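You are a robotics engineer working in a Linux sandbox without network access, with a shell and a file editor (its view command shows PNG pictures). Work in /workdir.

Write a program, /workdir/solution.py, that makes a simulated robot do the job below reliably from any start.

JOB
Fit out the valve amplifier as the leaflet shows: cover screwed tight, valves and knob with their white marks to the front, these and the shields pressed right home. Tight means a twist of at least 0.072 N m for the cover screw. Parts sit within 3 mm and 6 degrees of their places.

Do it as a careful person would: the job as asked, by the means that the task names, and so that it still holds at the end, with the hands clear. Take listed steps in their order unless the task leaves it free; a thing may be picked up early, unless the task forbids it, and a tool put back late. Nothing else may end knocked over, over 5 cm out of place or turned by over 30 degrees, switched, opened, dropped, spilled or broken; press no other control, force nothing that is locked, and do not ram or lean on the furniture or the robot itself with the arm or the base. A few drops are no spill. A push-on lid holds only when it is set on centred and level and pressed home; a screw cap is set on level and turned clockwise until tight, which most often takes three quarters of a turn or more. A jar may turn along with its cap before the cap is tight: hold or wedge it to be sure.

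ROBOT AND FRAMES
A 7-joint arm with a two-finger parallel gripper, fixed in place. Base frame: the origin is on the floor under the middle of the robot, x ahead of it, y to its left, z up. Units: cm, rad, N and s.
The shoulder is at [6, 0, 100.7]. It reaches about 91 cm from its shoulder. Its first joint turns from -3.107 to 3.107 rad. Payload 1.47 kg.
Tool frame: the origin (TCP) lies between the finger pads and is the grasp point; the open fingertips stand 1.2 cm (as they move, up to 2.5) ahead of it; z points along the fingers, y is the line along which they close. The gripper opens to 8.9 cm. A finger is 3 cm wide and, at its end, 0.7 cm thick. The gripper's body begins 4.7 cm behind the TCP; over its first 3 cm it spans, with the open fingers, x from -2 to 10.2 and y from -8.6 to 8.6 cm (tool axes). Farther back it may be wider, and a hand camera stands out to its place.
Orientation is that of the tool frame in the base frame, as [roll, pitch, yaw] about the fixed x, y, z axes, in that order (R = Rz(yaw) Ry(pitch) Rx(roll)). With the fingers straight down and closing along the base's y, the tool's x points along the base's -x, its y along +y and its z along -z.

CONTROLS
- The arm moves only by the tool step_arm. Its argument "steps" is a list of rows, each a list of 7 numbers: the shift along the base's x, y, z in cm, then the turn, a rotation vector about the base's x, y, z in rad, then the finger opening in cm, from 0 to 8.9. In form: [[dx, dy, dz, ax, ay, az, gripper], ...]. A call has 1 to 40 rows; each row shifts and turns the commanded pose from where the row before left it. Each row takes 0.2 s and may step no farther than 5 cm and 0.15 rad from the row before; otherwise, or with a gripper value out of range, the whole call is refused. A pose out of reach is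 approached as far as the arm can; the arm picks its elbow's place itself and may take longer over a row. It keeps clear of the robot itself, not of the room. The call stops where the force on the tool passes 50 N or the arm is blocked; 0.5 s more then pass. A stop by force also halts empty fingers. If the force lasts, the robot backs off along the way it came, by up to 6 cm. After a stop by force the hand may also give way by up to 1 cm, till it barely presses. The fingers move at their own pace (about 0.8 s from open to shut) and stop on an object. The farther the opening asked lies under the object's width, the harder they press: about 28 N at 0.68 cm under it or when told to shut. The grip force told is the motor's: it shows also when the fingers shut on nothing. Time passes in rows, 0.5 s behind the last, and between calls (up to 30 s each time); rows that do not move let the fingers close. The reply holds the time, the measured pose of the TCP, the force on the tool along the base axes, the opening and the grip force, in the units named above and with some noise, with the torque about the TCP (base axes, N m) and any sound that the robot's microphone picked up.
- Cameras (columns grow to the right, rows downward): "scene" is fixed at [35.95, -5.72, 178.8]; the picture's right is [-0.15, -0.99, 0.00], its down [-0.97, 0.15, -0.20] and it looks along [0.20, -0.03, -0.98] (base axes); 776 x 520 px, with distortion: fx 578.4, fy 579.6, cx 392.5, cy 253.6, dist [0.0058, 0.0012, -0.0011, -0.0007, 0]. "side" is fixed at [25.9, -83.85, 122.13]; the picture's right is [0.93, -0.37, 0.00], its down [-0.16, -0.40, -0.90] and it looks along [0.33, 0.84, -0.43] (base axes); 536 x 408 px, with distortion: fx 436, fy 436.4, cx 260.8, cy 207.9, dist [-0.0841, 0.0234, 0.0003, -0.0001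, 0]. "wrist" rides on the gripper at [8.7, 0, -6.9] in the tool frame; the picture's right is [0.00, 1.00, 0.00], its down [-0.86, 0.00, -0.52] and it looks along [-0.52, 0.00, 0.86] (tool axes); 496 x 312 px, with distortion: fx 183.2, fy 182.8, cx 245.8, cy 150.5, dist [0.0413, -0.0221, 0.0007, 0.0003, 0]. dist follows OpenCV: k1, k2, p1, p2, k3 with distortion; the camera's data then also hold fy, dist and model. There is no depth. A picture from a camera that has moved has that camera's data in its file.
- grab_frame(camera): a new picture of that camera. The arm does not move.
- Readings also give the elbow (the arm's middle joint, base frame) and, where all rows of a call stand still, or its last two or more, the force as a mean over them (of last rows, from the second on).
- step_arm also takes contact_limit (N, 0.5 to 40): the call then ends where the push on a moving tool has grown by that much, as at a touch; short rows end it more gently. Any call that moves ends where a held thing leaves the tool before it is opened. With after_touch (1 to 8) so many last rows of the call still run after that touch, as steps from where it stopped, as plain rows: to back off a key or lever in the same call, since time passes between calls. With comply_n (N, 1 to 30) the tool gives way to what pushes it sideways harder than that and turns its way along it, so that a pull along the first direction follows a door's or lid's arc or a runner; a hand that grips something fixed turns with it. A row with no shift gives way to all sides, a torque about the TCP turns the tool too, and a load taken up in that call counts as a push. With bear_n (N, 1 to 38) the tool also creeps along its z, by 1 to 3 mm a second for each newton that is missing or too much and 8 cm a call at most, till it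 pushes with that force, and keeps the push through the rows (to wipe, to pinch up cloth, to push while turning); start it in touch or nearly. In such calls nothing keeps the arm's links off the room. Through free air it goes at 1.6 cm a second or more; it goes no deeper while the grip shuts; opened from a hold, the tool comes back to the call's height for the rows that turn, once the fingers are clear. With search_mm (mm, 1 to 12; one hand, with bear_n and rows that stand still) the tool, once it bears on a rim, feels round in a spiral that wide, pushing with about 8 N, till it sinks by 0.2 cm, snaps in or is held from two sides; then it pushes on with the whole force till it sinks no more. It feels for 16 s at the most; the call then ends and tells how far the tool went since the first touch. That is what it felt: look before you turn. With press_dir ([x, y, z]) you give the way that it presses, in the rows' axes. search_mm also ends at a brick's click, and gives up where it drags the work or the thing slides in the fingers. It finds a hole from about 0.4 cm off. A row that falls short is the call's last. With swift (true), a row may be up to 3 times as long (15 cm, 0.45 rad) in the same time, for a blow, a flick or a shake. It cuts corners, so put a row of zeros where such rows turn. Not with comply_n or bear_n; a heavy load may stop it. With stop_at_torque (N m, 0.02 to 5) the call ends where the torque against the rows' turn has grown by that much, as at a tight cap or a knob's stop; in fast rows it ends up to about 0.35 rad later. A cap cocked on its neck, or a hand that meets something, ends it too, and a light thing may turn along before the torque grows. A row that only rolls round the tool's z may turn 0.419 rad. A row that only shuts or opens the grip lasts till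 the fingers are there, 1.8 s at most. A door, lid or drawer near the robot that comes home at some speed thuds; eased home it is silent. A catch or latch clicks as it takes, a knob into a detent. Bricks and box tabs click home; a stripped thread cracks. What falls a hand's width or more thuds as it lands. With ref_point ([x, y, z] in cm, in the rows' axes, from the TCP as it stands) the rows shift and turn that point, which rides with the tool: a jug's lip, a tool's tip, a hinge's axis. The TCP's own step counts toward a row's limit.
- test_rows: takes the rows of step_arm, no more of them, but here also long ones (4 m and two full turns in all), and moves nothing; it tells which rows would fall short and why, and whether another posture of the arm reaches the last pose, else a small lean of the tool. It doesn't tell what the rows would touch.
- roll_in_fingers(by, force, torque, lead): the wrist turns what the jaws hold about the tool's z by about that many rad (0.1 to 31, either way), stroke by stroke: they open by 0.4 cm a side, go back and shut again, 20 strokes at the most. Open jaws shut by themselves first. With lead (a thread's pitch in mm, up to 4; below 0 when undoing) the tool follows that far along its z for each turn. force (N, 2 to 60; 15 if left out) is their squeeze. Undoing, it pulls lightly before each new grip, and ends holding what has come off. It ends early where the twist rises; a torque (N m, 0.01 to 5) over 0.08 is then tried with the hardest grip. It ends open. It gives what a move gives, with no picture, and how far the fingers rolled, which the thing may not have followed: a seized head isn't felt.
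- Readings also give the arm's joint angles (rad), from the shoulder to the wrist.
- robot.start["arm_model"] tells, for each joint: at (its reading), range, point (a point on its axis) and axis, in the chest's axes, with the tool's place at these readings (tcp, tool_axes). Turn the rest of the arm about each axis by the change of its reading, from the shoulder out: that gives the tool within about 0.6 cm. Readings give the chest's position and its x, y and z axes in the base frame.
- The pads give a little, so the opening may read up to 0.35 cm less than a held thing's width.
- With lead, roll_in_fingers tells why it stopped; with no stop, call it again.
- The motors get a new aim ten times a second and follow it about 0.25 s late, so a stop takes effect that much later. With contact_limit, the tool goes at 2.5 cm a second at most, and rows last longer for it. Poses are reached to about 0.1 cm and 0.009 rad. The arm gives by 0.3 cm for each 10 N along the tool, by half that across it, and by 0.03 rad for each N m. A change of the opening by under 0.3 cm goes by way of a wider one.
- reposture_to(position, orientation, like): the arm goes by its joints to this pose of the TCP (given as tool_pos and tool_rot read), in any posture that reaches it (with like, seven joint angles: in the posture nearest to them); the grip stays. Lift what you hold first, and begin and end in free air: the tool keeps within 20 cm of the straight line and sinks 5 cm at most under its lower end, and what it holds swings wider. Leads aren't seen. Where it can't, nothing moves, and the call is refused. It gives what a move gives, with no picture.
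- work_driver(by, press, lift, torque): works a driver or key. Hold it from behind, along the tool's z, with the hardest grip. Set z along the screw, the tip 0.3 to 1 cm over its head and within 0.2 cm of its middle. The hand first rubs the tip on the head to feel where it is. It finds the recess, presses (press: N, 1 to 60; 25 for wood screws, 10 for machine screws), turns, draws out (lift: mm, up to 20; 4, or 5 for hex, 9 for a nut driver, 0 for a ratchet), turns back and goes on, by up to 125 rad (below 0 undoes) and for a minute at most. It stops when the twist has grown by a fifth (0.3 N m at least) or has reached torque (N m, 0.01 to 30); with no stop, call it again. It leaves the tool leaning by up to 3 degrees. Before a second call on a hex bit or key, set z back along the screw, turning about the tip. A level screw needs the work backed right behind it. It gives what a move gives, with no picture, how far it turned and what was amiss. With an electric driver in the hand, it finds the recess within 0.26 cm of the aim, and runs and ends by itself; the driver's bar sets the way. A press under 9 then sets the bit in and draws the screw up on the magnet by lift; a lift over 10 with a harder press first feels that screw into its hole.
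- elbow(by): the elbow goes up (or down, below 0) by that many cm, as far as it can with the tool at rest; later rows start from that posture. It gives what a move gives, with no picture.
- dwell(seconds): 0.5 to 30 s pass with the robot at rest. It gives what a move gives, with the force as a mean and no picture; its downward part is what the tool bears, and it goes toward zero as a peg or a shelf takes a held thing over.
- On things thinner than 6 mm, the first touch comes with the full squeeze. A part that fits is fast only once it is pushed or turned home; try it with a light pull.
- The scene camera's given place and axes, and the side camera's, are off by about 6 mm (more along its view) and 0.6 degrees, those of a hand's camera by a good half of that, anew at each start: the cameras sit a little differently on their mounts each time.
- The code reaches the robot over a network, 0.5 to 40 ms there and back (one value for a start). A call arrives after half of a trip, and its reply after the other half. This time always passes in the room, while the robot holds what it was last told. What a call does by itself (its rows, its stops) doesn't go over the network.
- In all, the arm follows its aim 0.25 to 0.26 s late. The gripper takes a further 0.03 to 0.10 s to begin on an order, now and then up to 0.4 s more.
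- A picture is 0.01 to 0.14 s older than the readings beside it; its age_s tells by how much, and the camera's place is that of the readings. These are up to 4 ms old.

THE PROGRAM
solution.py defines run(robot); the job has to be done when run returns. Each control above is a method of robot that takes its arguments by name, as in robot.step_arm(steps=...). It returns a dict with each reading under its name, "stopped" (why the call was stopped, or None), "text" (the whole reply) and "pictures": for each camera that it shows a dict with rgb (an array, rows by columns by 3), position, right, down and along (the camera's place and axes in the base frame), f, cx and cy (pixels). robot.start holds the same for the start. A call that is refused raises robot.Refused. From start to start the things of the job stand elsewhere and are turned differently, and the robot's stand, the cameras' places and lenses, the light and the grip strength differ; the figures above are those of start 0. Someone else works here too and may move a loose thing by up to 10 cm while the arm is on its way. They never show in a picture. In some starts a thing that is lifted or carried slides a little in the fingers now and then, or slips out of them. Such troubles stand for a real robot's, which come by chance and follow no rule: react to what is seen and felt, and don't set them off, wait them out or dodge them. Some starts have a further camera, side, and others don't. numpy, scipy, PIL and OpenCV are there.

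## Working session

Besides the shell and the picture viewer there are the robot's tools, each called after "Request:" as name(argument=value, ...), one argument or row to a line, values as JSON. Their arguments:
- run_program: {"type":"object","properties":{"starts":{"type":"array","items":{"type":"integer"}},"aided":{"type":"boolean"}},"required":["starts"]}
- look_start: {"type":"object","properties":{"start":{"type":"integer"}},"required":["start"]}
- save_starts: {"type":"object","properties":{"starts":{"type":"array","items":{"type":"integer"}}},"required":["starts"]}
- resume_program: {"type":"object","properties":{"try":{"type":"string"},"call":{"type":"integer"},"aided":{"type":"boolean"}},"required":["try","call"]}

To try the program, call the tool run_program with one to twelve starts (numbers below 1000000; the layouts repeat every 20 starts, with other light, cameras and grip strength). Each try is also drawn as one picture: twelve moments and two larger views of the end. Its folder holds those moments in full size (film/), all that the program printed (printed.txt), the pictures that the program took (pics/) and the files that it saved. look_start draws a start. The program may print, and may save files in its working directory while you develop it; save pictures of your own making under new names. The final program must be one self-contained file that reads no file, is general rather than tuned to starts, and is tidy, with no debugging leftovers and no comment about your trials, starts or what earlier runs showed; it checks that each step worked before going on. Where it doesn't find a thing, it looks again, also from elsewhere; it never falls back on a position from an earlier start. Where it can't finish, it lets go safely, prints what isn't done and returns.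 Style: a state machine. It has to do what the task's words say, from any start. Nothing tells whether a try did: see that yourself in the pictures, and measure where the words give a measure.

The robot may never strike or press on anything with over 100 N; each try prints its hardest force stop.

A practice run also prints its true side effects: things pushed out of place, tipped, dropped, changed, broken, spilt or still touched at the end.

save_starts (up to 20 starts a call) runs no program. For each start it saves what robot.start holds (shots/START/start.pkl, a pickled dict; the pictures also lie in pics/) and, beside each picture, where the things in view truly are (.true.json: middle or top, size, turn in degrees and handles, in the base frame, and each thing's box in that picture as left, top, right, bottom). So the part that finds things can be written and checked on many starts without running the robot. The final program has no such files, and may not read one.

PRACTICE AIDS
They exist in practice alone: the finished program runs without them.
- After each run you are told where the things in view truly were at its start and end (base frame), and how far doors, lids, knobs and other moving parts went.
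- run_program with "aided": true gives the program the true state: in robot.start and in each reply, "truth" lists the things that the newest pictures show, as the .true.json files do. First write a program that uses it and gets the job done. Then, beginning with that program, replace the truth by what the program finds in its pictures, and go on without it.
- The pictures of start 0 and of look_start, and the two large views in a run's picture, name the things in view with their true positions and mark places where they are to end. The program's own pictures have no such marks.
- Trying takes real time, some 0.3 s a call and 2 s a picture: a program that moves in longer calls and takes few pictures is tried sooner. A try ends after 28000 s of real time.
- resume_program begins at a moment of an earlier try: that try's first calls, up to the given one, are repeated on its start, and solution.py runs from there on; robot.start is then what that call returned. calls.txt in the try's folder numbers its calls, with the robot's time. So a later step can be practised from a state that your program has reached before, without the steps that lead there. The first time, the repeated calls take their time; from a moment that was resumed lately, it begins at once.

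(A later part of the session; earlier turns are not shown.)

```bash
cd /workdir; cat src/f_job.py; cat dev/tail.py; cat dev/rs.py dev/xlib.py
```

```text
# ---------------------------------------------------------------------------------------------------- the job

class State(Enum):
    SURVEY = auto()
    CALIBRATE = auto()
    NEXT = auto()
    LOCATE = auto()
    APPROACH = auto()
    GRASP = auto()
    CARRY = auto()
    SET_DOWN = auto()
    FEEL_IN = auto()
    PRESS_HOME = auto()
    RELEASE = auto()
    CHECK = auto()
    TIGHTEN = auto()
    RECOVER = auto()
    FINISH = auto()
    DONE = auto()


class Job:
    """The state machine. Each state is a method that does its step, checks it and names the next state."""
    TRIES = 6

    def __init__(self, robot):
        self.robot, self.world, self.arm = robot, World(), Arm(robot)
        self.kin = Kinematics(robot.start)
        self.planner, self.eyes = Planner(self.kin, self.world), Eyes(robot, self.arm, self.world)
        screws = [place for place in PLACES if place.kind == 'screw']
        self.steps = [('fit', place) for place in PLACES]
        after = PLACES.index(screws[-1]) + 1
        self.steps[after:after] = [('tighten', place) for place in screws]
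        self.surveys, self.troubles, self.calibrated = 0, 0, False
        self.scene = None       # the newest picture of the fixed camera
        self.picture = None     # the newest picture of the part over its place
        self.part = None        # the part in work, as it last stood
        self.hold = None        # how it is to sit, or sits, in the fingers
        self.holding = False
        self.yaw = 0.0          # its yaw at its place

    @property
    def place(self):
        return self.steps[0][1]

    def run(self, state=State.SURVEY):
        while state is not State.DONE:
            try:
                state = getattr(self, state.name.lower())()
            except (Trouble, self.robot.Refused) as trouble:
                print(f'{state.name.lower()}: {trouble}')
                self.troubles += 1
                state = State.DONE if state is State.FINISH else State.RECOVER if self.troubles < self.TRIES else State.FINISH
        if self.steps:
            print('Not done: ' + ', '.join(f'{action} the {place.name}' for action, place in self.steps))
        else:
            print('The amplifier is fitted out.')

    # ------------------------------------------------------------------------------------------------ moves

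    def go(self, pose):
        """Go to a pose by a path that keeps clear."""
        spheres = hand_spheres(max(self.arm.gap, self.arm.opening))
        if self.holding:
            spheres = np.r_[spheres, self.hold.spheres()]
        path = self.planner.route(self.arm.pose, self.arm.joints[6], pose, spheres)
        if path is None:
            raise Trouble('there is no clear way')
        self.arm.follow(path)
        if self.holding:
            self.check_grip()

    def rise(self, height):
        """Go straight up by that much."""
        self.arm.line(shifted(self.arm.pose, UP * height), pace=1.5)

    def park(self, camera):
        """Draw the arm back to where it hides least of the work from a fixed camera."""
        data, here = self.robot.start['pictures'][camera], self.kin.polar(self.arm.pose, self.arm.joints[6])
        eye, along = np.array(data['position']), np.array(data['along'])
        middle = eye + along * (BENCH_Z - eye[2]) / along[2] if self.world.chassis is None else self.world.chassis.foot
        azimuth = self.kin.polar(np.r_[middle, 0.0, 0.0])[0]
        sights = unit(middle + np.outer(np.arange(-40, 41, 10), rot_z(azimuth)[:, 1]) - eye)

        def in_the_way(polar):
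            wrist = self.kin.from_polar(polar)[:3] + UP * 25.0
            return np.maximum(16.0 - np.linalg.norm(np.cross(wrist - eye, sights), axis=1), 0).sum() + abs(polar[0] - here[0])

        parks = sorted((np.array([azimuth + side, 30.0, BENCH_Z + 31.0, np.clip(here[3], -1.7, 1.7), 0.0])
                        for side in (-0.9, 0.0, 0.9)), key=in_the_way)
        park = parks[self.surveys % len(parks)]
        if self.calibrated:
            self.go(self.kin.from_polar(park))
        else:
            self.arm.follow(self.planner.between([here, park]))
        self.raise_elbow()

    def raise_elbow(self):
        """In free air, bring an elbow that has drifted aside back to where the planner takes it to be."""
        joints = self.kin.solve(self.arm.pose[None])[0][0]
        if 0.15 < np.abs(joints - self.arm.joints)[3:].max() < 1.5 and abs(joints[6]) < MAX_ROLL + 0.2:
            self.arm.reposture(joints)

    def check_grip(self):
        if abs(self.arm.gap - KINDS[self.hold.kind].width + 0.1) > 0.35:
            self.holding = False
            raise Trouble(f'the {self.hold.kind} is not in the fingers')

    def foot_height(self):
        """Height of the held part's foot over the deck."""
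        return self.arm.at(self.hold.foot)[2] - self.world.site(self.place)[2]

    def foot_offset(self):
        """How far the held part's foot is off its place, along x and y."""
        return (self.arm.at(self.hold.foot) - self.world.site(self.place))[:2]

    def over(self, height, offset=(0.0, 0.0)):
        """The hand pose that has the held part's foot that high over its place."""
        return self.hold.pose(self.world.site(self.place) + np.r_[offset, height], self.yaw)

    def lower(self):
        """Lower the held part along its place's axis until it touches."""
        arm, place = self.arm, self.place
        if arm.line(self.over(place.clear + 0.6), touch=3.0):
            arm.align(self.over(place.clear + 0.6), self.hold.foot, 0.08)
            if place.clear > place.meet and arm.line(self.over(place.meet + 0.5), pace=0.35, touch=3.0):
                arm.align(self.over(place.meet + 0.4), self.hold.foot, 0.08)
        arm.line(self.over(place.home - 0.6), pace=0.12, touch=3.0)

    def cover_offset(self, picture, place):
        """How far the cover's hole is off the post at a screw's place; None if the cover does not show."""
        cover = fit_thing(picture, self.world.at_home(PLACES[0]), 0.6, 0.1)
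        return (cover.point(place.v, 0.0) - self.world.site(place))[:2] if cover.score > 0.5 else None

    # ----------------------------------------------------------------------------------------------- states

    def survey(self):
        """Find the chassis and the loose things with the fixed camera."""
        self.park('scene')
        self.surveys += 1
        self.scene = self.eyes.fixed('scene')
        chassis = find_chassis(self.scene, self.scene.on_level(self.scene.centre, self.world.bench), 55.0)
        if self.calibrated:
            if chassis is not None and math.dist(chassis.foot, self.world.chassis.foot) > 1.0:
                self.world.chassis = chassis
        elif chassis is None:
            raise Trouble('the chassis is not in sight')
        else:
            self.world.chassis = chassis
        self.eyes.take_stock(self.scene, self.world.chassis.foot, 55.0, close=False)
        return State.NEXT if self.calibrated else State.CALIBRATE

    def calibrate(self):
        """Measure the chassis and the hand camera's mount from three views, then correct the fixed camera."""
        sign, pictures = math.copysign(1.0, -self.arm.joints[6]), []
        for yaw, tilt in ((1.7 * sign, -0.1), (0.0, 0.35), (-1.7 * sign, 0.2)):
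            target = self.world.chassis.point(-1.5, 0.0, DECK)
            self.go(self.planner.view(target, self.arm.pose, 21.0, yaws=[yaw], tilts=[tilt]))
            pictures.append(self.eyes.hand())
        chassis = find_chassis(pictures[1], self.world.chassis.foot, 14.0)
        if chassis is None:
            raise Trouble('the chassis is not where it was seen')
        self.eyes.mount, self.world.chassis, miss = calibrate(pictures, chassis, self.eyes.mount)
        if miss > 0.4:
            raise Trouble('the views of the chassis do not agree')
        self.calibrated = True
        self.eyes.correct('scene', self.scene)
        self.eyes.take_stock(self.scene, self.world.chassis.foot, 55.0, close=False)
        return State.NEXT

    def next(self):
        if not self.steps:
            return State.FINISH
        return State.TIGHTEN if self.steps[0][0] == 'tighten' else State.LOCATE

    def step_done(self):
        self.steps.pop(0)
        self.troubles = 0
        return State.NEXT

    def locate(self):
        """Look at where a part of the kind should stand, from several sides if need be, and choose the part and its hold."""
        kind = self.place.kind
        self.arm.opening = 8.9
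        self.raise_elbow()
        for aim in sorted(self.world.of_kind(kind), key=lambda thing: math.dist(thing.foot, self.arm.position)):
            front = aim.yaw if kind in VALVES else self.kin.polar(np.r_[aim.foot, 0.0, 0.0])[0] + math.pi
            for side in (front if kind in VALVES else None, front + 1.6, front - 1.6, front + math.pi):
                self.go(self.planner.view(aim.foot, self.arm.pose, 27.0, side))
                picture = self.eyes.hand()
                fresh = self.eyes.take_stock(picture, aim.foot, 17.0, close=True)
                offers = [thing for holder in fresh for thing in [holder, *self.world.contents(holder)] if thing.kind == kind]
                parts = [part for part, whole in (self.eyes.part(picture, offer, 0.35) for offer in offers) if whole]
                options = [(*self.planner.choose_hold(part, self.place), part) for part in parts]
                if options:
                    _, self.hold, self.yaw, self.part = min(options, key=lambda option: option[0])
                    if self.hold is None:
                        raise Trouble(f'the hand has no room at the {kind}')
                    return State.APPROACH
        raise Trouble(f'no {kind} is found')

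    def approach(self):
        """Hover at the part and measure it from close by."""
        self.arm.opening = self.planner.opening_for(self.part.kind)
        self.go(self.planner.hover(self.hold.pose(self.part.foot, self.part.yaw), self.part))
        seen, _ = self.eyes.part(self.eyes.hand(), self.part, 0.6)
        if seen is None or math.dist(seen.foot, self.part.foot) > 0.5 or abs(wrap(seen.yaw - self.part.yaw)) > 0.3:
            raise Trouble(f'the {self.part.kind} no longer stands as it did')
        self.part = seen
        return State.GRASP

    def grasp(self):
        """Go in, shut the fingers and draw the part out."""
        arm, part = self.arm, self.part
        grasp = self.hold.pose(part.foot, part.yaw)
        arm.line(self.planner.hover(grasp, part))
        if not arm.line(grasp, touch=4.0):
            raise Trouble(f'the hand touched something on its way to the {part.kind}')
        arm.align(grasp, np.array([0.0, 0.0, 1.5]), 0.08)
        arm.fingers(KINDS[part.kind].width - 1.0)
        self.check_grip()
        self.holding = True
        self.hold = replace(self.hold, foot=arm.axes.T @ (part.foot - arm.position) * [1, 0, 1])
        self.world.take(part)
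        arm.line(shifted(grasp, UP * self.world.pull_out(part)), pace=0.6)
        self.check_grip()
        return State.CARRY

    def carry(self):
        """Bring the part over its place, and look at how it sits in the fingers and where the chassis is."""
        self.go(self.over(self.place.clear + 2.0))
        picture = self.eyes.hand()
        seen, score = self.eyes.held(picture, self.hold)
        if score > 0.4:
            self.hold = seen
        chassis = fit_thing(picture, self.world.chassis, 0.6, 0.04, self.eyes.hidden(picture, self.hold))
        if chassis.score > 0.45 and math.dist(chassis.point(self.place.u, self.place.v, DECK), self.world.site(self.place)) > 0.45:
            self.world.chassis = chassis
        self.picture = picture
        return {'cover': State.SET_DOWN, 'screw': State.FEEL_IN}.get(self.place.kind, State.PRESS_HOME)

    def set_down(self):
        """Lower the cover to the deck, and centre it on its posts from just above."""
        self.lower()
        rest = self.foot_height()
        if abs(rest) > 0.4:
            raise Trouble('the cover does not come down on the deck')
        self.arm.align(self.over(rest + 0.1), self.hold.foot, 0.025)
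        self.check_grip()
        return State.RELEASE

    def feel_in(self):
        """Peck with the screw until it is in the cover's hole, then slide it over the post until it drops in."""
        arm, place = self.arm, self.place
        hole = self.cover_offset(self.picture, place)
        if hole is None:
            raise Trouble('the cover does not show')
        spots = np.array(list(itertools.product(np.arange(-0.8, 0.81, 0.02), repeat=2)))
        first = hole * max(1 - 0.06 / max(np.linalg.norm(hole), 1e-6), 0)
        spread = rot_z(arm.pose[3])[:2, :2] / (0.16, 0.11)      # the screw leans most easily along the pads
        doubts = [(((spots - middle) @ spread) ** 2).sum(1) for middle in (first, np.zeros(2))]
        arm.line(self.over(place.clear + 0.5, first), touch=3.0)
        for _ in range(20):
            if self.foot_height() > POST + 0.1:
                aim = spots[np.argmin(doubts[0])]
                arm.align(self.over(place.meet + 0.25, aim), self.hold.foot, 0.05)
                arm.line(self.over(place.home - 0.2, aim), pace=0.1, touch=2.5)
            else:
                arm.bear(2.5, rows=7, slide=spots[np.argmin(doubts[1])] - self.foot_offset())
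            height, offset = self.foot_height(), self.foot_offset()
            if height < POST - 0.15:
                break
            in_cover = int(height < POST + 0.1)
            doubts[in_cover] += 2.0 * (np.linalg.norm(spots - offset, axis=1) < (0.15, 0.1)[in_cover])
        if self.foot_height() > place.home + 0.15:
            arm.bear(3.0, rows=10)
        self.check_grip()
        if not -0.25 < self.foot_height() - place.home < 0.4 or np.linalg.norm(self.foot_offset()) > 0.4:
            raise Trouble(f'the {place.name} does not drop into its post')
        return State.RELEASE

    def press_home(self):
        """Press the part on until it snaps home."""
        self.lower()
        home = any(self.arm.bear(force, search_mm=3) for force in (20.0, 24.0, 28.0))
        self.arm.bear(1.0, rows=6)
        self.check_grip()
        if not home:
            raise Trouble(f'the {self.place.name} does not go home')
        return State.RELEASE

    def release(self):
        self.arm.fingers(self.planner.opening_for(self.place.kind))
        self.holding = False
        self.world.fitted.append(self.place)
        part = self.world.at_home(self.place)
        self.rise(part.foot[2] + KINDS[part.kind].height + 5.0 - self.arm.position[2])
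        return State.CHECK

    def check(self):
        """Look at the fitted part."""
        picture = self.eyes.hand()
        print('   holes', [self.cover_offset(picture, place) for place in PLACES[1:3]])
        return self.step_done()

    def tighten(self):
        """Twirl a screw down between the fingertips until it is tight."""
        arm, cover_top = self.arm, self.world.site(self.place) + UP * KINDS['cover'].height
        tip = np.array([0.0, 0.0, 2.5])

        def tips_at(height, yaw):
            return np.r_[cover_top + UP * (height + tip[2]), yaw, 0.0]

        yaw = self.kin.polar(np.r_[cover_top, 0.0, 0.0])[0]
        arm.opening = 1.8
        self.go(tips_at(3.0, yaw))
        if not arm.line(tips_at(0.45, yaw), pace=0.35, touch=3.0):
            raise Trouble(f'the fingers do not get round the {self.place.name}')
        arm.align(tips_at(0.45, yaw), tip)
        arm.roll(28.0, SCREW_TWIST, SCREW_PITCH_MM)
        for _ in range(3):
            yaw = arm.pose[3]
            arm.align(tips_at(0.15, yaw), tip)
            arm.bear(1.5, rows=10)
            level = arm.at(tip)[2] - cover_top[2]
            arm.align(tips_at(level + 0.05, yaw), tip, 0.04)
            if arm.roll(16.0, SCREW_TWIST, 0.02):
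                self.rise(4.0)
                return self.step_done()
        raise Trouble(f'the {self.place.name} does not get tight')

    def recover(self):
        """Get clear, and take up the step again."""
        if self.holding:
            self.rise(max(self.place.clear + 2.0 - self.foot_height(), 0.5))
            return State.CARRY
        self.arm.fingers(max(self.arm.opening, self.arm.gap + 1.4) if self.arm.gap < 7.4 else 8.9)
        self.rise(max(self.world.bench + 20.0 - self.arm.position[2], 0.5))
        return State.NEXT if self.calibrated and self.troubles % 2 else State.SURVEY

    def finish(self):
        """Leave the hand open and clear of the work."""
        self.rise(max(self.world.bench + 26.0 - self.arm.position[2], 0.5))
        self.surveys = 0
        self.park('scene')
        return State.DONE


def run(robot):
    Job(robot).run()


# ---- development wrapper
import pickle, time, traceback
np.set_printoptions(precision=2, suppress=True, linewidth=220)
NAMES = {'amplifier chassis': 'chassis', 'transformer cover': 'cover', 'cover screw': 'screw', 'volume knob': 'knob', 'rectifier valve': 'rectifier', 'driver valve': 'driver', 'power valve': 'power', 'valve shield': 'shield', 'valve rack': 'rack', 'cover screw block': 'block', 'blue screwdriver block': 'tool stand', 'electric cross screwdriver': 'electric'}
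class Spy:
    def __init__(s, robot):
        s.r, s.start, s.Refused, s.log, s.job, s.state, s.truth, s.n = robot, robot.start, robot.Refused, [], None, '', [], 0
    def __getattr__(s, name):
        def call(**kw):
            d = getattr(s.r, name)(**kw); s.n += 1; j = s.job
            if name == 'grab_frame':
                s.truth = d.get('truth', [])
                s.log.append(dict(n=s.n, state=s.state, step=(j.steps[0][0], j.place.name) if j.steps else None, cam=kw['camera'], pic=d['pictures'][kw['camera']], truth=s.truth,
                                  reply={k: v for k, v in j.arm.reply.items() if k not in ('pictures', 'truth', 'arm_model')}, mount=j.eyes.mount.copy(), holding=j.holding, yaw=j.yaw,
                                  hold=j.hold and vars(j.hold).copy(), part=j.part and vars(j.part).copy(), chassis=j.world.chassis and vars(j.world.chassis).copy(),
                                  loose=[vars(t).copy() for t in j.world.loose], emptied=set(j.world.emptied), fitted=[p.name for p in j.world.fitted], corr=dict(j.eyes.corrections)))
            else:
                extra = [l for l in d['text'].split('\n') if l.split(':')[0] not in ('t', 'tool_pos', 'tool_rot', 'force', 'mean force', 'moment', 'finger_gap', 'gripper_force', 'joint angles', 'elbow', 'chest position', 'chest axes', "joints allow a turn about the tool's z of")]
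                if s.state == 'feel_in' and ('contact_limit' in kw or 'bear_n' in kw):
                    print('      foot', np.array(d['tool_pos']) + Rotation.from_euler('xyz', d['tool_rot']).apply(j.hold.foot) - j.world.site(j.place), 'bear' if 'bear_n' in kw else 'peck', d.get('mean force', d['force']))
                elif extra or VERBOSE:
                    print(f"      #{s.n} {name} { {k: v for k, v in kw.items() if k not in ('steps', 'press_dir', 'like', 'position', 'orientation')} } t={d['t']} p={d['tool_pos']} F={d.get('mean force', d['force'])} gap={d['finger_gap']} gf={d['gripper_force']} J3={d['joint angles'][2]}", [e[:75] for e in extra])
            return d
        return call
    def true(s, kind, near):
        best = None
        for x in s.truth:
            if NAMES.get(x['name']) == kind:
                h = KINDS[kind].height if kind != 'chassis' else 11.0
                t = Thing(kind, np.array([*x['centre'][:2], x['centre'][2] - h / 2]), wrap(math.radians(x['yaw'] + {'chassis': 90, 'knob': -90}.get(kind, 0))), x['tilt'])
                if best is None or math.dist(t.foot, near) < math.dist(best.foot, near): best = t
        return best
    def cmp(s, tag, t):
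        g = s.true(t.kind, t.foot)
        e = wrap(t.yaw - g.yaw) if g else 0
        if t.kind in ('cover', 'block', 'tool stand'): e = wrap(2 * e) / 2
        print(f'   {tag} {t.kind} {t.foot} s={t.score:.2f}', f'err {t.foot - g.foot} yaw {math.degrees(e):.1f} tilt {g.score}' if g else 'no truth')
class DevJob(Job):
    pass
def traced(name):
    def state(self):
        spy = self.robot; spy.state = name; t0 = time.process_time()
        print(f"#{spy.n} t={self.arm.reply['t']} {name} {self.place.name if self.steps else ''}")
        if name == 'tighten' and not TIGHTEN: return self.step_done()
        place = self.place if self.steps else None
        out = getattr(Job, name)(self)
        if name == 'calibrate': print('   mount', np.round(self.eyes.mount, 3).tolist()); spy.cmp('', self.world.chassis)
        if name in ('survey', 'calibrate'): print('   ', [(t.kind, np.round(t.foot[:2], 1).tolist(), round(t.score, 2)) for t in self.world.loose])
        if name in ('locate', 'approach'): spy.cmp('', self.part)
        if name == 'locate' : print(f'   hold {self.hold.foot} lean {math.degrees(self.hold.lean):.0f} spin {math.degrees(self.hold.spin):.0f}')
        if name in ('grasp', 'carry'): print(f'   hold {self.hold.foot} lean {math.degrees(self.hold.lean):.1f} spin {math.degrees(self.hold.spin):.1f}')
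        if name == 'carry':
            A = self.arm.axes @ self.hold.axes(); h = KINDS[self.hold.kind].height / 2
            spy.cmp('in hand', Thing(self.hold.kind, self.arm.at(self.hold.foot) + h * (A[:, 2] - UP), math.atan2(A[1, 0], A[0, 0])))
        if name in ('set_down', 'feel_in', 'press_home'): print(f'   foot {self.arm.at(self.hold.foot) - self.world.at_home(place).foot}')
        if name == 'check': spy.cmp('RESULT', self.world.at_home(place))
        if name == 'check' and place.kind == 'screw': spy.cmp('RESULT', self.world.at_home(PLACES[0]))
        if name == 'tighten': self.eyes.hand(); spy.cmp('RESULT', self.world.at_home(place)); spy.cmp('RESULT', self.world.at_home(PLACES[0]))
        return out
    return state
for _s in State:
    if _s is not State.DONE: setattr(DevJob, _s.name.lower(), traced(_s.name.lower()))
TIGHTEN = True; VERBOSE = False; ONLY = None; RESUME = None; FIRST = 'NEXT'; experiment = None
def make_job(robot):
    spy = Spy(robot)
    if not RESUME:
        spy.job = job = DevJob(spy); return spy, job
    import base64, zlib
    st, e = pickle.loads(zlib.decompress(base64.b64decode(RESUME)))
    spy.start = st; spy.job = job = DevJob(spy); spy.n = e['n']
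    job.arm.note(robot.start if 'tool_pos' in robot.start else robot.dwell(seconds=0.5)); job.arm.opening = 0.0 if e['holding'] else min(job.arm.gap, 8.9)
    w = job.world; w.chassis = Thing(**e['chassis']); w.loose = [Thing(**t) for t in e['loose']]; w.emptied = e['emptied']
    w.fitted = [p for p in PLACES if p.name in e['fitted']]; job.eyes.mount = e['mount']; job.eyes.corrections = e['corr']; job.calibrated = True
    job.holding = e['holding']; job.hold = e['hold'] and Hold(**e['hold']); job.part = e['part'] and Thing(**e['part']); job.yaw = e.get('yaw', 0.0)
    job.steps = [s for s in job.steps if s[1] not in w.fitted or (s[0] == 'tighten' and not any(p.kind == 'knob' for p in w.fitted) and e['step'][1] != 'knob')]
    return spy, job
def run(robot):
    import sys
    out = sys.stdout; sys.stdout = open('trace.txt', 'w')
    spy, job = make_job(robot)
    job.steps = [s for s in job.steps if ONLY is None or s[1].kind in ONLY]
    try:
        if experiment: experiment(spy, job)
        else: job.run(State[FIRST]) if RESUME else job.run()
    except Exception: traceback.print_exc(file=sys.stdout)
    sys.stdout.close(); sys.stdout = out
    lines = open('trace.txt').read().splitlines()
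    for l in [l for l in lines if l and l[0] not in ' #'][-(40 if experiment else 6):]: print(l[:200 if experiment else 120])
    pickle.dump(dict(log=spy.log, start={k: v for k, v in spy.start.items()}), open('log.pkl', 'wb'))
# rs.py RUN CALL "opts" [experiment.py] : dev build that resumes with the job's state as it was at that picture
import sys, pickle, base64, glob, zlib
run, call, opts = sys.argv[1], int(sys.argv[2]), sys.argv[3]
D = pickle.load(open(f'/workdir/runs/{run}/log.pkl', 'rb'))
e = max((e for e in D['log'] if e['n'] <= call), key=lambda e: e['n'])
e = {k: v for k, v in e.items() if k not in ('pic', 'truth', 'reply')}
st = dict(D['start']); st.pop('truth', None); st['pictures'] = {c: {k: v for k, v in p.items() if k != 'rgb'} for c, p in st['pictures'].items()}
print(e['n'], e['state'], e['step'])
src = ''.join(open(p).read() for p in sorted(glob.glob('/workdir/src/[a-z]_*.py'))) + open('/workdir/dev/tail.py').read()
src += f"RESUME = {base64.b64encode(zlib.compress(pickle.dumps((st, e))))!r}\n{opts}\n"
if len(sys.argv) > 4: src += open('/workdir/dev/xlib.py').read() + open(sys.argv[4]).read()
compile(src, 'solution.py', 'exec'); open('/workdir/solution.py', 'w').write(src)


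def truths(robot, *names, cam='wrist'):
    T = robot.grab_frame(camera=cam)['truth']
    return [x for x in T if NAMES.get(x['name']) in names]
def show(T):
    return [(x['name'][-6:], x['centre'], x['yaw'], x['tilt']) for x in T]
def say(arm, tag=''):
    d = arm.reply
    extra = [l for l in d['text'].split('\n') if l.split(':')[0] not in ('t', 'tool_pos', 'tool_rot', 'force', 'mean force', 'moment', 'finger_gap', 'gripper_force', 'joint angles', 'elbow', 'chest position', 'chest axes', "joints allow a turn about the tool's z of")]
    print(tag, f"t={d['t']} p={d['tool_pos']} F={d.get('mean force', d['force'])} gap={d['finger_gap']}", [e[:60] for e in extra])
```

```bash
cd /workdir; awk '/locate knob/{f=1} f' runs/025_start1/trace.txt | cut -c1-210 | head -150
```

```text
#128 t=537.1 locate knob
    knob [ 55.08 -17.17  73.  ] s=0.75 err [-0.02 -0.07 -0.  ] yaw -1.2 tilt 0
   hold [0.   0.   2.85] lean 0 spin 160
#130 t=539.7 approach knob
    knob [ 55.   -17.15  73.  ] s=0.76 err [-0.1  -0.05 -0.  ] yaw 2.1 tilt 0
#132 t=546.1 grasp knob
   hold [-0.03 -0.    2.88] lean 0.0 spin 160.0
#137 t=554.5 carry knob
   hold [-0.03 -0.    2.88] lean 0.0 spin 160.0
   in hand knob [37.36  1.87 82.15] s=0.00 err [-0.04 -0.03 -0.05] yaw 1.9 tilt 1
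#139 t=558.6 press_home knob
      #143 step_arm {'contact_limit': 3.0} t=565.0 p=[37.2, 1.99, 82.68] F=[1.4, -0.9, -0.8] gap=2.71 gf=27.7 J3=0.253 ['stopped in row 12: the force on the tool changed by as much as was asked; t']
      #144 step_arm {'bear_n': 20.0, 'search_mm': 3} t=567.0 p=[37.17, 2.02, 81.92] F=[-1.62, -0.46, 6.56] gap=2.71 gf=27.5 J3=0.264 ['the tool went since the first touch: [-0.01, 0.01, -0.07]', 'heard: snap', 
   foot [-0.02  0.04  0.04]
#145 t=568.7 release knob
#147 t=571.2 check knob
   holes [None, None]
   RESULT knob [37.17  1.94 79.  ] s=0.00 err [-0.03 -0.06 -0.  ] yaw 2.1 tilt 0
#148 t=571.2 next rectifier
#148 t=571.2 locate rectifier
    rectifier [50.13 23.12 74.1 ] s=0.60 err [-0.17 -0.08  0.05] yaw 3.6 tilt 0
   hold [1.   0.   8.14] lean -7 spin -30
#150 t=576.4 approach rectifier
    rectifier [50.26 23.12 74.1 ] s=0.67 err [-0.04 -0.08  0.05] yaw -6.0 tilt 0
#153 t=586.8 grasp rectifier
   hold [1.01 0.   8.06] lean -7.0 spin -30.0
#162 t=598.1 carry rectifier
   hold [1.16 0.   7.9 ] lean -6.9 spin -27.9
   in hand rectifier [43.66  1.95 81.09] s=0.00 err [-0.14 -0.05  0.14] yaw -4.4 tilt 1
#164 t=601.5 press_home rectifier
      #167 step_arm {'contact_limit': 3.0} t=605.9 p=[43.64, 1.94, 86.77] F=[-0.5, 1.2, 0.3] gap=3.56 gf=25.4 J3=-0.166 ['stopped in row 7: the force on the tool changed by as much as was asked; th']
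      #168 step_arm {'bear_n': 20.0, 'search_mm': 3} t=613.4 p=[43.75, 2.13, 85.93] F=[-1.0, 0.58, 8.3] gap=3.56 gf=25.2 J3=-0.141 ['the tool went since the first touch: [0.08, 0.17, -0.83]', 'stopped in row 8:
      #169 step_arm {'bear_n': 24.0, 'search_mm': 3} t=630.5 p=[43.48, 1.9, 85.64] F=[0.2, -1.41, 7.13] gap=3.56 gf=25.8 J3=-0.133 ['the tool went since the first touch: [-0.3, -0.23, -0.3]']
      #170 step_arm {'bear_n': 28.0, 'search_mm': 3} t=647.2 p=[43.76, 1.49, 85.38] F=[1.62, -0.66, 8.06] gap=3.58 gf=26.0 J3=-0.171 ['the tool went since the first touch: [0.29, -0.44, -0.23]']
press_home: the rectifier does not go home
#171 t=649.0 recover rectifier
      #172 step_arm {} t=650.1 p=[43.34, 1.6, 85.75] F=[2.0, 1.5, -1.2] gap=3.57 gf=25.3 J3=-0.129 ['heard: snap', 'stops so far: 1, the hardest at 50 N', 'stopped in row 3: the force on the tool passed its lim
#172 t=650.1 carry rectifier
      #173 step_arm {} t=651.1 p=[43.19, 1.72, 86.35] F=[0.6, 1.3, 3.7] gap=3.57 gf=24.5 J3=-0.108 ['stops so far: 2, the hardest at 50 N', 'stopped in row 2: the force on the tool passed its limit at 50 N (the
carry: the arm was stopped on its way: stopped in row 2: the force on the tool passed its limit at 50 N (the readings are from after the stop); the commanded pose is now the measured one
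#173 t=651.1 recover rectifier
      #174 step_arm {} t=652.0 p=[43.05, 1.82, 88.44] F=[1.0, -0.2, 0.5] gap=3.57 gf=25.4 J3=-0.091 ['heard: pop', 'stops so far: 2, the hardest at 50 N']
#174 t=652.0 carry rectifier
      #175 step_arm {} t=652.9 p=[43.95, 1.91, 88.78] F=[1.6, -0.1, -0.7] gap=3.57 gf=25.3 J3=-0.096 ['stops so far: 2, the hardest at 50 N']
   hold [0.55 0.   8.36] lean -4.4 spin -30.8
   in hand rectifier [44.14  2.02 80.41] s=0.00 err [-0.16 -0.08  0.06] yaw -2.7 tilt 2
#176 t=652.9 press_home rectifier
      #177 step_arm {'contact_limit': 3.0} t=654.5 p=[43.34, 1.9, 87.77] F=[0.3, 0.2, -0.3] gap=3.57 gf=25.0 J3=-0.087 ['stops so far: 2, the hardest at 50 N']
      #178 step_arm {} t=655.2 p=[43.45, 1.85, 87.85] F=[0.6, 0.4, -1.1] gap=3.57 gf=25.0 J3=-0.089 ['stops so far: 2, the hardest at 50 N']
      #179 step_arm {'contact_limit': 3.0} t=657.3 p=[43.4, 1.94, 87.1] F=[0.3, -0.6, -0.7] gap=3.57 gf=24.7 J3=-0.086 ['stops so far: 2, the hardest at 50 N', 'stopped in row 8: the force on the tool changed b
      #180 step_arm {'bear_n': 20.0, 'search_mm': 3} t=665.0 p=[43.55, 2.08, 86.36] F=[-0.67, -0.26, 8.2] gap=3.57 gf=25.6 J3=-0.07 ['the tool went since the first touch: [0.13, 0.14, -0.73]', 'stops so far: 2,
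      #181 step_arm {'bear_n': 24.0, 'search_mm': 3} t=676.2 p=[43.65, 1.67, 86.18] F=[-2.61, 0.36, 7.99] gap=3.57 gf=25.6 J3=-0.096 ['the tool went since the first touch: [0.08, -0.42, -0.17]', 'stops so far: 
      #182 step_arm {'bear_n': 28.0, 'search_mm': 3} t=693.1 p=[43.4, 1.55, 86.04] F=[-0.6, -0.32, 7.22] gap=3.57 gf=24.8 J3=-0.08 ['the tool went since the first touch: [-0.28, -0.11, -0.16]', 'stops so far: 2
      #183 step_arm {'bear_n': 1.0} t=694.9 p=[43.35, 1.56, 86.04] F=[3.84, -0.51, 1.07] gap=3.57 gf=25.2 J3=-0.077 ['stops so far: 2, the hardest at 50 N']
press_home: the rectifier does not go home
#183 t=694.9 recover rectifier
      #184 step_arm {} t=696.0 p=[42.9, 1.67, 88.95] F=[0.2, -0.6, -0.2] gap=3.57 gf=25.2 J3=-0.051 ['stops so far: 2, the hardest at 50 N']
#184 t=696.0 carry rectifier
      #185 step_arm {} t=696.9 p=[43.54, 1.93, 89.18] F=[-0.4, 0.5, 0.2] gap=3.57 gf=25.1 J3=-0.042 ['stops so far: 2, the hardest at 50 N']
   hold [0.43 0.   8.28] lean -3.3 spin -29.7
   in hand rectifier [43.64  1.99 80.89] s=0.00 err [-0.16 -0.01  0.04] yaw -0.8 tilt 2
#186 t=696.9 press_home rectifier
      #187 step_arm {'contact_limit': 3.0} t=698.5 p=[43.62, 2.02, 87.72] F=[-1.7, 0.7, 0.4] gap=3.57 gf=25.6 J3=-0.03 ['stops so far: 2, the hardest at 50 N']
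      #188 step_arm {} t=699.2 p=[43.52, 1.9, 87.62] F=[-0.2, -0.1, -0.8] gap=3.57 gf=24.8 J3=-0.031 ['stops so far: 2, the hardest at 50 N']
      #189 step_arm {'contact_limit': 3.0} t=700.9 p=[43.52, 1.84, 87.15] F=[0.2, 0.1, -0.2] gap=3.57 gf=25.1 J3=-0.031 ['stops so far: 2, the hardest at 50 N', 'stopped in row 6: the force on the tool changed 
      #190 step_arm {'bear_n': 20.0, 'search_mm': 3} t=704.1 p=[43.59, 1.91, 85.7] F=[-2.09, 0.48, 8.33] gap=3.57 gf=25.0 J3=-0.028 ['the tool went since the first touch: [-0.01, 0.07, -1.43]', 'heard: snap', '
      #191 step_arm {'bear_n': 1.0} t=705.8 p=[43.59, 1.91, 85.7] F=[-0.77, -0.4, 0.12] gap=3.57 gf=25.2 J3=-0.028 ['stops so far: 2, the hardest at 50 N']
   foot [-0.07  0.04  0.11]
#191 t=705.8 release rectifier
      #192 step_arm {} t=707.0 p=[43.63, 1.91, 85.66] F=[-0.08, 0.19, 0.11] gap=4.93 gf=0.1 J3=-0.028 ['stops so far: 2, the hardest at 50 N']
      #193 step_arm {} t=708.7 p=[43.53, 2.04, 93.22] F=[0.1, 0.1, -0.6] gap=4.93 gf=0.0 J3=-0.012 ['stops so far: 2, the hardest at 50 N']
#193 t=708.7 check rectifier
   holes [array([0.09, 0.08]), array([0.03, 0.08])]
   RESULT rectifier [43.57  1.95 77.3 ] s=0.00 err [-0.13 -0.05 -0.05] yaw 0.1 tilt 1
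#194 t=708.7 next right driver valve
#194 t=708.7 locate right driver valve
      #195 step_arm {} t=717.4 p=[41.16, 20.59, 94.17] F=[0.7, 0.4, 1.3] gap=8.82 gf=0.1 J3=-0.209 ['stops so far: 2, the hardest at 50 N']
      #196 step_arm {} t=719.3 p=[39.97, 23.45, 94.1] F=[0.9, 0.1, -0.7] gap=8.82 gf=0.1 J3=-0.216 ['stops so far: 2, the hardest at 50 N']
    driver [42.27 23.41 74.1 ] s=0.70 err [-0.03  0.01 -0.  ] yaw 2.0 tilt 0
   hold [-0.8   0.    6.55] lean 7 spin -40
#197 t=719.3 approach right driver valve
      #198 step_arm {} t=729.0 p=[42.16, 24.24, 88.26] F=[0.2, -0.3, 0.1] gap=4.34 gf=0.0 J3=0.187 ['stops so far: 2, the hardest at 50 N']
      #199 step_arm {} t=729.7 p=[42.13, 24.24, 88.28] F=[-0.06, -0.03, -0.02] gap=4.34 gf=0.1 J3=0.187 ['stops so far: 2, the hardest at 50 N']
    driver [42.19 23.34 74.1 ] s=0.67 err [-0.11 -0.06 -0.  ] yaw -5.4 tilt 0
#200 t=729.7 grasp right driver valve
      #201 step_arm {} t=730.9 p=[42.29, 24.11, 87.99] F=[-0.8, 0.3, -0.2] gap=4.34 gf=0.1 J3=0.182 ['stops so far: 2, the hardest at 50 N']
      #202 step_arm {'contact_limit': 4.0} t=734.4 p=[42.26, 23.31, 80.54] F=[-0.4, 0.2, 0.2] gap=4.34 gf=0.1 J3=0.07 ['stops so far: 2, the hardest at 50 N']
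      #203 step_arm {} t=735.2 p=[42.16, 23.37, 80.64] F=[-0.2, 0.5, -0.3] gap=4.34 gf=0.0 J3=0.072 ['stops so far: 2, the hardest at 50 N']
      #204 step_arm {} t=736.8 p=[42.16, 23.36, 80.63] F=[0.02, -0.13, 0.22] gap=2.82 gf=26.7 J3=0.072 ['stops so far: 2, the hardest at 50 N']
      #205 step_arm {} t=738.3 p=[42.22, 23.29, 83.32] F=[0.4, 0.9, -1.4] gap=2.82 gf=26.6 J3=0.075 ['stops so far: 2, the hardest at 50 N']
   hold [-0.76 -0.    6.49] lean 7.0 spin -40.0
#205 t=738.3 carry right driver valve
      #206 step_arm {} t=743.1 p=[37.5, -4.86, 88.7] F=[-0.2, 0.0, -0.4] gap=2.82 gf=27.1 J3=-0.236 ['stops so far: 2, the hardest at 50 N']
   hold [-0.79  0.    6.5 ] lean 6.3 spin -36.6
   in hand driver [37.53 -4.84 82.15] s=0.00 err [ 0.03 -0.04  0.05] yaw -2.7 tilt 1
#207 t=743.1 press_home right driver valve
      #208 step_arm {'contact_limit': 3.0} t=744.4 p=[38.05, -4.89, 87.17] F=[-0.3, -0.3, 0.0] gap=2.82 gf=26.3 J3=-0.246 ['stops so far: 2, the hardest at 50 N']
      #209 step_arm {} t=745.1 p=[37.69, -4.88, 87.14] F=[0.0, 0.6, 0.1] gap=2.82 gf=26.4 J3=-0.244 ['stops so far: 2, the hardest at 50 N']
      #210 step_arm {} t=745.9 p=[37.76, -4.78, 87.28] F=[-0.7, 0.4, -0.7] gap=2.82 gf=26.7 J3=-0.243 ['stops so far: 2, the hardest at 50 N']
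      #211 step_arm {} t=746.6 p=[37.84, -4.93, 87.28] F=[-0.1, -0.2, -0.8] gap=2.82 gf=26.1 J3=-0.244 ['stops so far: 2, the hardest at 50 N']
      #212 step_arm {} t=747.3 p=[37.73, -4.87, 87.26] F=[0.2, -0.6, 0.2] gap=2.82 gf=26.7 J3=-0.244 ['stops so far: 2, the hardest at 50 N']
      #213 step_arm {'contact_limit': 3.0} t=748.9 p=[37.66, -5.04, 85.73] F=[-0.1, 0.1, -0.5] gap=2.82 gf=26.3 J3=-0.25 ['stops so far: 2, the hardest at 50 N']
      #214 step_arm {} t=749.6 p=[37.67, -4.91, 85.73] F=[-0.5, -0.1, -0.4] gap=2.82 gf=26.2 J3=-0.246 ['stops so far: 2, the hardest at 50 N']
      #215 step_arm {'contact_limit': 3.0} t=751.6 p=[37.69, -4.94, 85.24] F=[0.5, 0.7, 0.4] gap=2.82 gf=26.8 J3=-0.248 ['stops so far: 2, the hardest at 50 N', 'stopped in row 7: the force on the tool changed 
      #216 step_arm {'bear_n': 20.0, 'search_mm': 3} t=755.3 p=[37.75, -4.82, 83.84] F=[-1.61, 1.01, 8.28] gap=2.82 gf=26.4 J3=-0.234 ['the tool went since the first touch: [0.04, 0.07, -1.36]', 'heard: snap', 
      #217 step_arm {'bear_n': 1.0} t=757.1 p=[37.75, -4.82, 83.84] F=[-0.51, 0.08, 1.3] gap=2.82 gf=26.2 J3=-0.232 ['stops so far: 2, the hardest at 50 N']
   foot [-0.04  0.04 -0.  ]
#217 t=757.1 release right driver valve
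      #218 step_arm {} t=758.0 p=[37.75, -4.84, 83.74] F=[-0.25, 0.1, 0.38] gap=4.37 gf=0.1 J3=-0.234 ['stops so far: 2, the hardest at 50 N']
      #219 step_arm {} t=759.7 p=[37.78, -4.81, 91.29] F=[-0.1, -0.5, 0.8] gap=4.37 gf=0.1 J3=-0.199 ['stops so far: 2, the hardest at 50 N']
#219 t=759.7 check right driver valve
   holes [array([-0.04,  0.07]), array([0.04, 0.07])]
   RESULT driver [37.78 -4.86 77.3 ] s=0.00 err [-0.02 -0.06 -0.  ] yaw 0.1 tilt 0
#220 t=759.7 next left driver valve
#220 t=759.7 locate left driver valve
      #221 step_arm {} t=768.4 p=[39.34, 24.39, 94.34] F=[0.2, 0.0, -0.3] gap=8.88 gf=0.0 J3=-0.632 ['stops so far: 2, the hardest at 50 N']
      #222 step_arm {} t=770.7 p=[36.25, 30.54, 94.08] F=[0.7, -0.6, 0.0] gap=8.88 gf=0.1 J3=-0.595 ['stops so far: 2, the hardest at 50 N']
    driver [38.51 30.71 74.1 ] s=0.69 err [ 0.01  0.01 -0.  ] yaw -1.2 tilt 0
   hold [0.  0.  6.6] lean 0 spin 20
#223 t=770.7 approach left driver valve
      #224 step_arm {} t=774.0 p=[38.53, 30.71, 88.23] F=[0.2, -0.1, 0.3] gap=4.35 gf=0.1 J3=-0.567 ['stops so far: 2, the hardest at 50 N']
    driver [38.43 30.62 74.1 ] s=0.70 err [-0.07 -0.08 -0.  ] yaw -0.1 tilt 0
#225 t=774.0 grasp left driver valve
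      #226 step_arm {} t=774.8 p=[38.5, 30.66, 88.06] F=[1.0, 0.0, -0.4] gap=4.35 gf=0.1 J3=-0.565 ['stops so far: 2, the hardest at 50 N']
      #227 step_arm {'contact_limit': 4.0} t=778.3 p=[38.44, 30.61, 80.66] F=[0.7, -0.1, -0.5] gap=4.35 gf=0.0 J3=-0.576 ['stops so far: 2, the hardest at 50 N']
      #228 step_arm {} t=780.0 p=[38.45, 30.61, 80.68] F=[0.08, -0.01, 0.18] gap=2.8 gf=27.1 J3=-0.576 ['stops so far: 2, the hardest at 50 N']
      #229 step_arm {} t=781.5 p=[38.45, 30.55, 83.07] F=[0.1, 0.1, -0.1] gap=2.8 gf=27.3 J3=-0.59 ['stops so far: 2, the hardest at 50 N']
   hold [0.04 0.   6.58] lean 0.0 spin 20.0
#229 t=781.5 carry left driver valve
      #230 step_arm {} t=784.6 p=[37.78, 8.75, 88.89] F=[0.3, 0.7, -0.3] gap=2.8 gf=26.8 J3=-0.824 ['stops so far: 2, the hardest at 50 N']
   hold [0.09 0.   6.56] lean -0.9 spin 23.1
   in hand driver [37.77  8.75 82.33] s=0.00 err [-0.03 -0.05  0.03] yaw 2.0 tilt 0
#231 t=784.6 press_home left driver valve
      #232 step_arm {'contact_limit': 3.0} t=786.1 p=[37.78, 8.79, 87.18] F=[0.4, 0.5, -0.7] gap=2.8 gf=27.4 J3=-0.838 ['stops so far: 2, the hardest at 50 N']
      #233 step_arm {} t=786.8 p=[37.73, 8.69, 87.26] F=[-0.2, -1.2, 0.1] gap=2.8 gf=26.9 J3=-0.834 ['stops so far: 2, the hardest at 50 N']
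      #234 step_arm {'contact_limit': 3.0} t=788.2 p=[37.7, 8.75, 85.8] F=[0.4, -0.5, -1.2] gap=2.8 gf=27.3 J3=-0.853 ['stops so far: 2, the hardest at 50 N']
      #235 step_arm {'contact_limit': 3.0} t=790.3 p=[37.7, 8.82, 85.18] F=[-0.5, 1.0, 0.4] gap=2.8 gf=27.2 J3=-0.866 ['stops so far: 2, the hardest at 50 N', 'stopped in row 8: the force on the tool changed by
      #236 step_arm {'bear_n': 20.0, 'search_mm': 3} t=797.4 p=[37.89, 8.82, 83.9] F=[-1.63, -1.41, 7.7] gap=2.79 gf=27.5 J3=-0.904 ['the tool went since the first touch: [0.17, -0.01, -1.27]', 'heard: snap', '
      #237 step_arm {'bear_n': 1.0} t=799.1 p=[37.89, 8.82, 83.9] F=[-0.3, -0.48, 0.51] gap=2.79 gf=27.2 J3=-0.904 ['stops so far: 2, the hardest at 50 N']
   foot [0.07 0.06 0.04]
#237 t=799.1 release left driver valve
      #238 step_arm {} t=800.3 p=[37.89, 8.8, 83.78] F=[-0.34, 0.49, 0.45] gap=4.46 gf=0.0 J3=-0.908 ['stops so far: 2, the hardest at 50 N']
      #239 step_arm {} t=802.0 p=[37.82, 8.84, 91.34] F=[-0.3, 0.0, -0.6] gap=4.46 gf=0.1 J3=-0.75 ['stops so far: 2, the hardest at 50 N']
#239 t=802.0 check left driver valve
   holes [array([-0.01,  0.11]), array([0.04, 0.11])]
   RESULT driver [37.75  8.74 77.3 ] s=0.00 err [-0.05 -0.06 -0.  ] yaw 0.1 tilt 1
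#240 t=802.0 next right shield
#240 t=802.0 locate right shield
      #241 reposture_to {} t=803.7 p=[37.78, 8.83, 91.3] F=[0.4, -0.1, -0.3] gap=4.46 gf=0.1 J3=-0.012 ['stops so far: 2, the hardest at 50 N']
      #242 step_arm {} t=806.3 p=[34.77, -15.51, 93.04] F=[0.3, 0.3, 0.5] gap=8.88 gf=0.1 J3=-0.346 ['stops so far: 2, the hardest at 50 N']
```

```bash
cd /workdir; for s in 4 5; do echo "== $s"; awk '/locate knob/{f=1} f' runs/025_start$s/trace.txt | sed "s/'stops so far: [0-9]*, the hardest at [0-9]* N',\? \?//" | grep -v '\[\]$' | cut -c1-230 | head -42; done
```

```text
== 4
#117 t=494.4 locate knob
    knob [ 69.21 -26.84  72.99] s=0.77 err [-0.09 -0.04 -0.01] yaw -2.8 tilt 0
   hold [-0.7   0.    3.37] lean -13 spin -60
#119 t=496.8 approach knob
    knob [ 69.32 -26.92  72.99] s=0.76 err [ 0.02 -0.12 -0.01] yaw -7.1 tilt 0
#121 t=502.9 grasp knob
   hold [-0.68  0.    3.46] lean -13.0 spin -60.0
#126 t=510.8 carry knob
   hold [-1.11  0.    3.87] lean -13.0 spin -62.7
   in hand knob [52.41 -7.51 81.87] s=0.00 err [ 0.21  0.39 -0.33] yaw -9.4 tilt 1
#128 t=515.0 press_home knob
      #131 step_arm {'contact_limit': 3.0} t=520.0 p=[51.1, -9.63, 83.48] F=[-0.8, 1.8, -0.2] gap=2.8 gf=25.2 J3=-0.372 ['stopped in row 11: the force on the tool changed by as much as was asked; t']
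      #132 step_arm {'bear_n': 20.0, 'search_mm': 3} t=527.3 p=[50.78, -10.76, 81.67] F=[-1.78, -1.3, 8.87] gap=2.71 gf=23.3 J3=-0.349 ['the tool went since the first touch: [-0.33, -1.1, -1.79]', 'stopped in row 8: it sank and be
      #133 step_arm {'bear_n': 24.0, 'search_mm': 3} t=539.0 p=[49.95, -11.15, 81.6] F=[-1.44, -0.97, 7.68] gap=2.71 gf=23.7 J3=-0.351 ['the tool went since the first touch: [-0.85, -0.37, -0.04]']
      #134 step_arm {'bear_n': 28.0, 'search_mm': 3} t=555.7 p=[50.28, -10.84, 81.62] F=[-0.85, -0.5, 8.06] gap=2.71 gf=23.7 J3=-0.344 ['the tool went since the first touch: [0.33, 0.28, 0.02]']
press_home: the knob does not go home
#135 t=557.4 recover knob
#136 t=558.6 carry knob
   hold [-1.11  0.    3.87] lean -13.0 spin -62.7
   in hand knob [52.27 -7.83 82.27] s=0.00 err [ 0.07  0.17 -1.13] yaw -37.5 tilt 78
#138 t=559.5 press_home knob
      #141 step_arm {'contact_limit': 3.0} t=564.8 p=[51.28, -9.78, 83.21] F=[0.4, -0.2, 0.8] gap=2.71 gf=23.1 J3=-0.34 ['stopped in row 13: the force on the tool changed by as much as was asked; t']
      #142 step_arm {'bear_n': 20.0, 'search_mm': 3} t=571.1 p=[50.93, -10.5, 81.59] F=[-1.18, -1.03, 9.45] gap=2.71 gf=23.0 J3=-0.328 ['the tool went since the first touch: [-0.37, -0.73, -1.56]', 'stopped in row 8: it sank and b
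      #143 step_arm {'bear_n': 24.0, 'search_mm': 3} t=582.3 p=[49.98, -10.82, 81.6] F=[-1.38, -0.67, 7.71] gap=2.71 gf=23.4 J3=-0.328 ['the tool went since the first touch: [-0.96, -0.32, -0.03]']
      #144 step_arm {'bear_n': 28.0, 'search_mm': 3} t=599.0 p=[50.33, -10.55, 81.58] F=[-1.02, -0.38, 7.97] gap=2.71 gf=22.9 J3=-0.323 ['the tool went since the first touch: [0.37, 0.26, 0.02]']
press_home: the knob does not go home
#145 t=600.7 recover knob
#146 t=601.8 carry knob
   hold [-1.11  0.    3.87] lean -13.0 spin -62.7
   in hand knob [52.11 -7.84 82.25] s=0.00 err [ 0.21  0.46 -1.95] yaw -123.6 tilt 142
#148 t=602.8 press_home knob
      #152 step_arm {'contact_limit': 3.0} t=610.1 p=[51.42, -9.62, 82.44] F=[-0.4, 0.1, 1.4] gap=2.71 gf=23.2 J3=-0.312 ['stopped in row 20: the force on the tool changed by as much as was asked; t']
      #153 step_arm {'bear_n': 20.0, 'search_mm': 3} t=617.4 p=[51.65, -10.25, 81.6] F=[-0.97, 0.39, 7.77] gap=2.71 gf=23.2 J3=-0.307 ['the tool went since the first touch: [0.22, -0.62, -0.83]', 'stopped in row 8: it sank and bea
      #154 step_arm {'bear_n': 24.0, 'search_mm': 3} t=634.5 p=[51.79, -9.92, 81.59] F=[-1.07, -0.7, 7.86] gap=2.71 gf=22.8 J3=-0.304 ['the tool went since the first touch: [0.09, 0.33, 0.0]']
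      #155 step_arm {'bear_n': 28.0, 'search_mm': 3} t=651.2 p=[51.58, -9.89, 81.6] F=[-0.71, -1.01, 7.9] gap=2.71 gf=23.3 J3=-0.298 ['the tool went since the first touch: [-0.22, 0.03, 0.0]']
press_home: the knob does not go home
#156 t=653.0 recover knob
#157 t=654.1 carry knob
   hold [-1.11  0.    3.87] lean -13.0 spin -62.7
   in hand knob [52.25 -7.94 82.29] s=0.00 err [ 0.45  0.86 -2.21] yaw -128.6 tilt 173
#159 t=655.0 press_home knob
      #162 step_arm {'bear_n': 20.0, 'search_mm': 3} t=678.3 p=[51.34, -9.42, 81.57] F=[-1.29, -0.55, 7.78] gap=2.71 gf=23.0 J3=-0.297 ['the tool went since the first touch: [0.01, 0.24, 0.0]']
== 5
#117 t=555.7 locate knob
    knob [ 73.23 -17.73  73.05] s=0.81 err [-0.07  0.07  0.05] yaw -1.0 tilt 0
   hold [-0.9   0.    2.85] lean 0 spin -180
#119 t=557.9 approach knob
    knob [ 73.31 -17.84  73.05] s=0.80 err [ 0.01 -0.04  0.05] yaw -0.2 tilt 0
#121 t=566.6 grasp knob
   hold [-0.93  0.    2.89] lean 0.0 spin -180.0
#126 t=574.2 carry knob
   hold [-1.14  0.    3.08] lean 0.0 spin -180.0
   in hand knob [47.08 -2.93 82.14] s=0.00 err [-0.32 -0.03 -0.16] yaw 0.1 tilt 0
#128 t=579.6 press_home knob
      #131 step_arm {'contact_limit': 3.0} t=584.3 p=[48.35, -2.97, 83.22] F=[0.0, 0.1, -0.7] gap=2.78 gf=25.5 J3=0.127 ['stopped in row 10: the force on the tool changed by as much as was asked; t']
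      #132 step_arm {'bear_n': 20.0, 'search_mm': 3} t=591.9 p=[48.88, -2.95, 82.21] F=[0.63, -0.42, 11.21] gap=2.78 gf=24.9 J3=0.122 ['the tool went since the first touch: [0.52, 0.03, -1.02]', 'stopped in row 8: it sank and bear
      #133 step_arm {'bear_n': 24.0, 'search_mm': 3} t=608.8 p=[49.78, -2.56, 81.77] F=[0.64, -0.79, 8.37] gap=2.73 gf=23.5 J3=0.117 ['the tool went since the first touch: [0.88, 0.41, -0.4]']
      #134 step_arm {'bear_n': 28.0, 'search_mm': 3} t=625.5 p=[49.8, -2.27, 81.76] F=[-0.45, -1.16, 7.94] gap=2.73 gf=23.8 J3=0.105 ['the tool went since the first touch: [0.0, 0.3, -0.01]']
press_home: the knob does not go home
#135 t=627.2 recover knob
#136 t=628.5 carry knob
   hold [-1.82  0.    2.93] lean 0.0 spin -161.0
   in hand knob [46.42 -2.92 82.48] s=0.00 err [-0.98 -0.02 -0.52] yaw 10.4 tilt 44
#138 t=630.2 press_home knob
      #141 step_arm {'contact_limit': 3.0} t=636.8 p=[48.9, -3.55, 82.23] F=[0.5, -0.1, 0.2] gap=2.73 gf=23.5 J3=0.082 ['stopped in row 16: the force on the tool changed by as much as was asked; t']
      #142 step_arm {'bear_n': 20.0, 'search_mm': 3} t=645.0 p=[49.13, -3.73, 81.46] F=[0.47, -0.45, 8.7] gap=2.73 gf=22.7 J3=0.082 ['the tool went since the first touch: [0.22, -0.18, -0.75]', 'stopped in row 8: it sank and bears
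      #143 step_arm {'bear_n': 24.0, 'search_mm': 3} t=662.1 p=[49.23, -3.54, 81.42] F=[-0.24, -0.87, 7.87] gap=2.73 gf=22.6 J3=0.075 ['the tool went since the first touch: [0.09, 0.2, -0.02]']
      #144 step_arm {'bear_n': 28.0, 'search_mm': 3} t=678.8 p=[49.52, -3.74, 81.43] F=[-0.02, -0.8, 7.9] gap=2.73 gf=22.7 J3=0.073 ['the tool went since the first touch: [0.26, -0.21, 0.01]']
press_home: the knob does not go home
#145 t=680.5 recover knob
#146 t=681.6 carry knob
   hold [-2.25 -0.    3.2 ] lean 0.0 spin -152.5
   in hand knob [46.8  -2.81 82.09] s=0.00 err [-1.3   0.39 -1.21] yaw 21.3 tilt 68
#148 t=682.6 press_home knob
      #151 step_arm {'bear_n': 20.0, 'search_mm': 3} t=706.4 p=[49.55, -4.1, 81.33] F=[-0.21, -0.76, 7.8] gap=2.73 gf=22.9 J3=0.051 ['the tool went since the first touch: [0.32, -0.11, -0.15]']
      #152 step_arm {'bear_n': 24.0, 'search_mm': 3} t=723.1 p=[49.49, -3.75, 81.33] F=[-0.64, -0.69, 7.89] gap=2.73 gf=22.2 J3=0.047 ['the tool went since the first touch: [-0.05, 0.38, 0.0]']
      #153 step_arm {'bear_n': 28.0, 'search_mm': 3} t=739.8 p=[49.36, -3.57, 81.32] F=[-0.33, -1.11, 7.83] gap=2.73 gf=22.2 J3=0.04 ['the tool went since the first touch: [-0.14, 0.19, 0.01]']
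press_home: the knob does not go home
#154 t=741.5 recover knob
#155 t=742.7 carry knob
      #156 step_arm {} t=744.0 p=[49.22, -4.07, 85.57] F=[-0.4, -0.5, 0.1] gap=1.79 gf=0.0 J3=0.035 ['stopped in row 2: the held thing left the tool; the commanded pose is now t']
carry: the arm was stopped on its way: stopped in row 2: the held thing left the tool; the commanded pose is now the measured one
#156 t=744.0 recover knob
#157 t=744.7 carry knob
carry: the knob is not in the fingers
```

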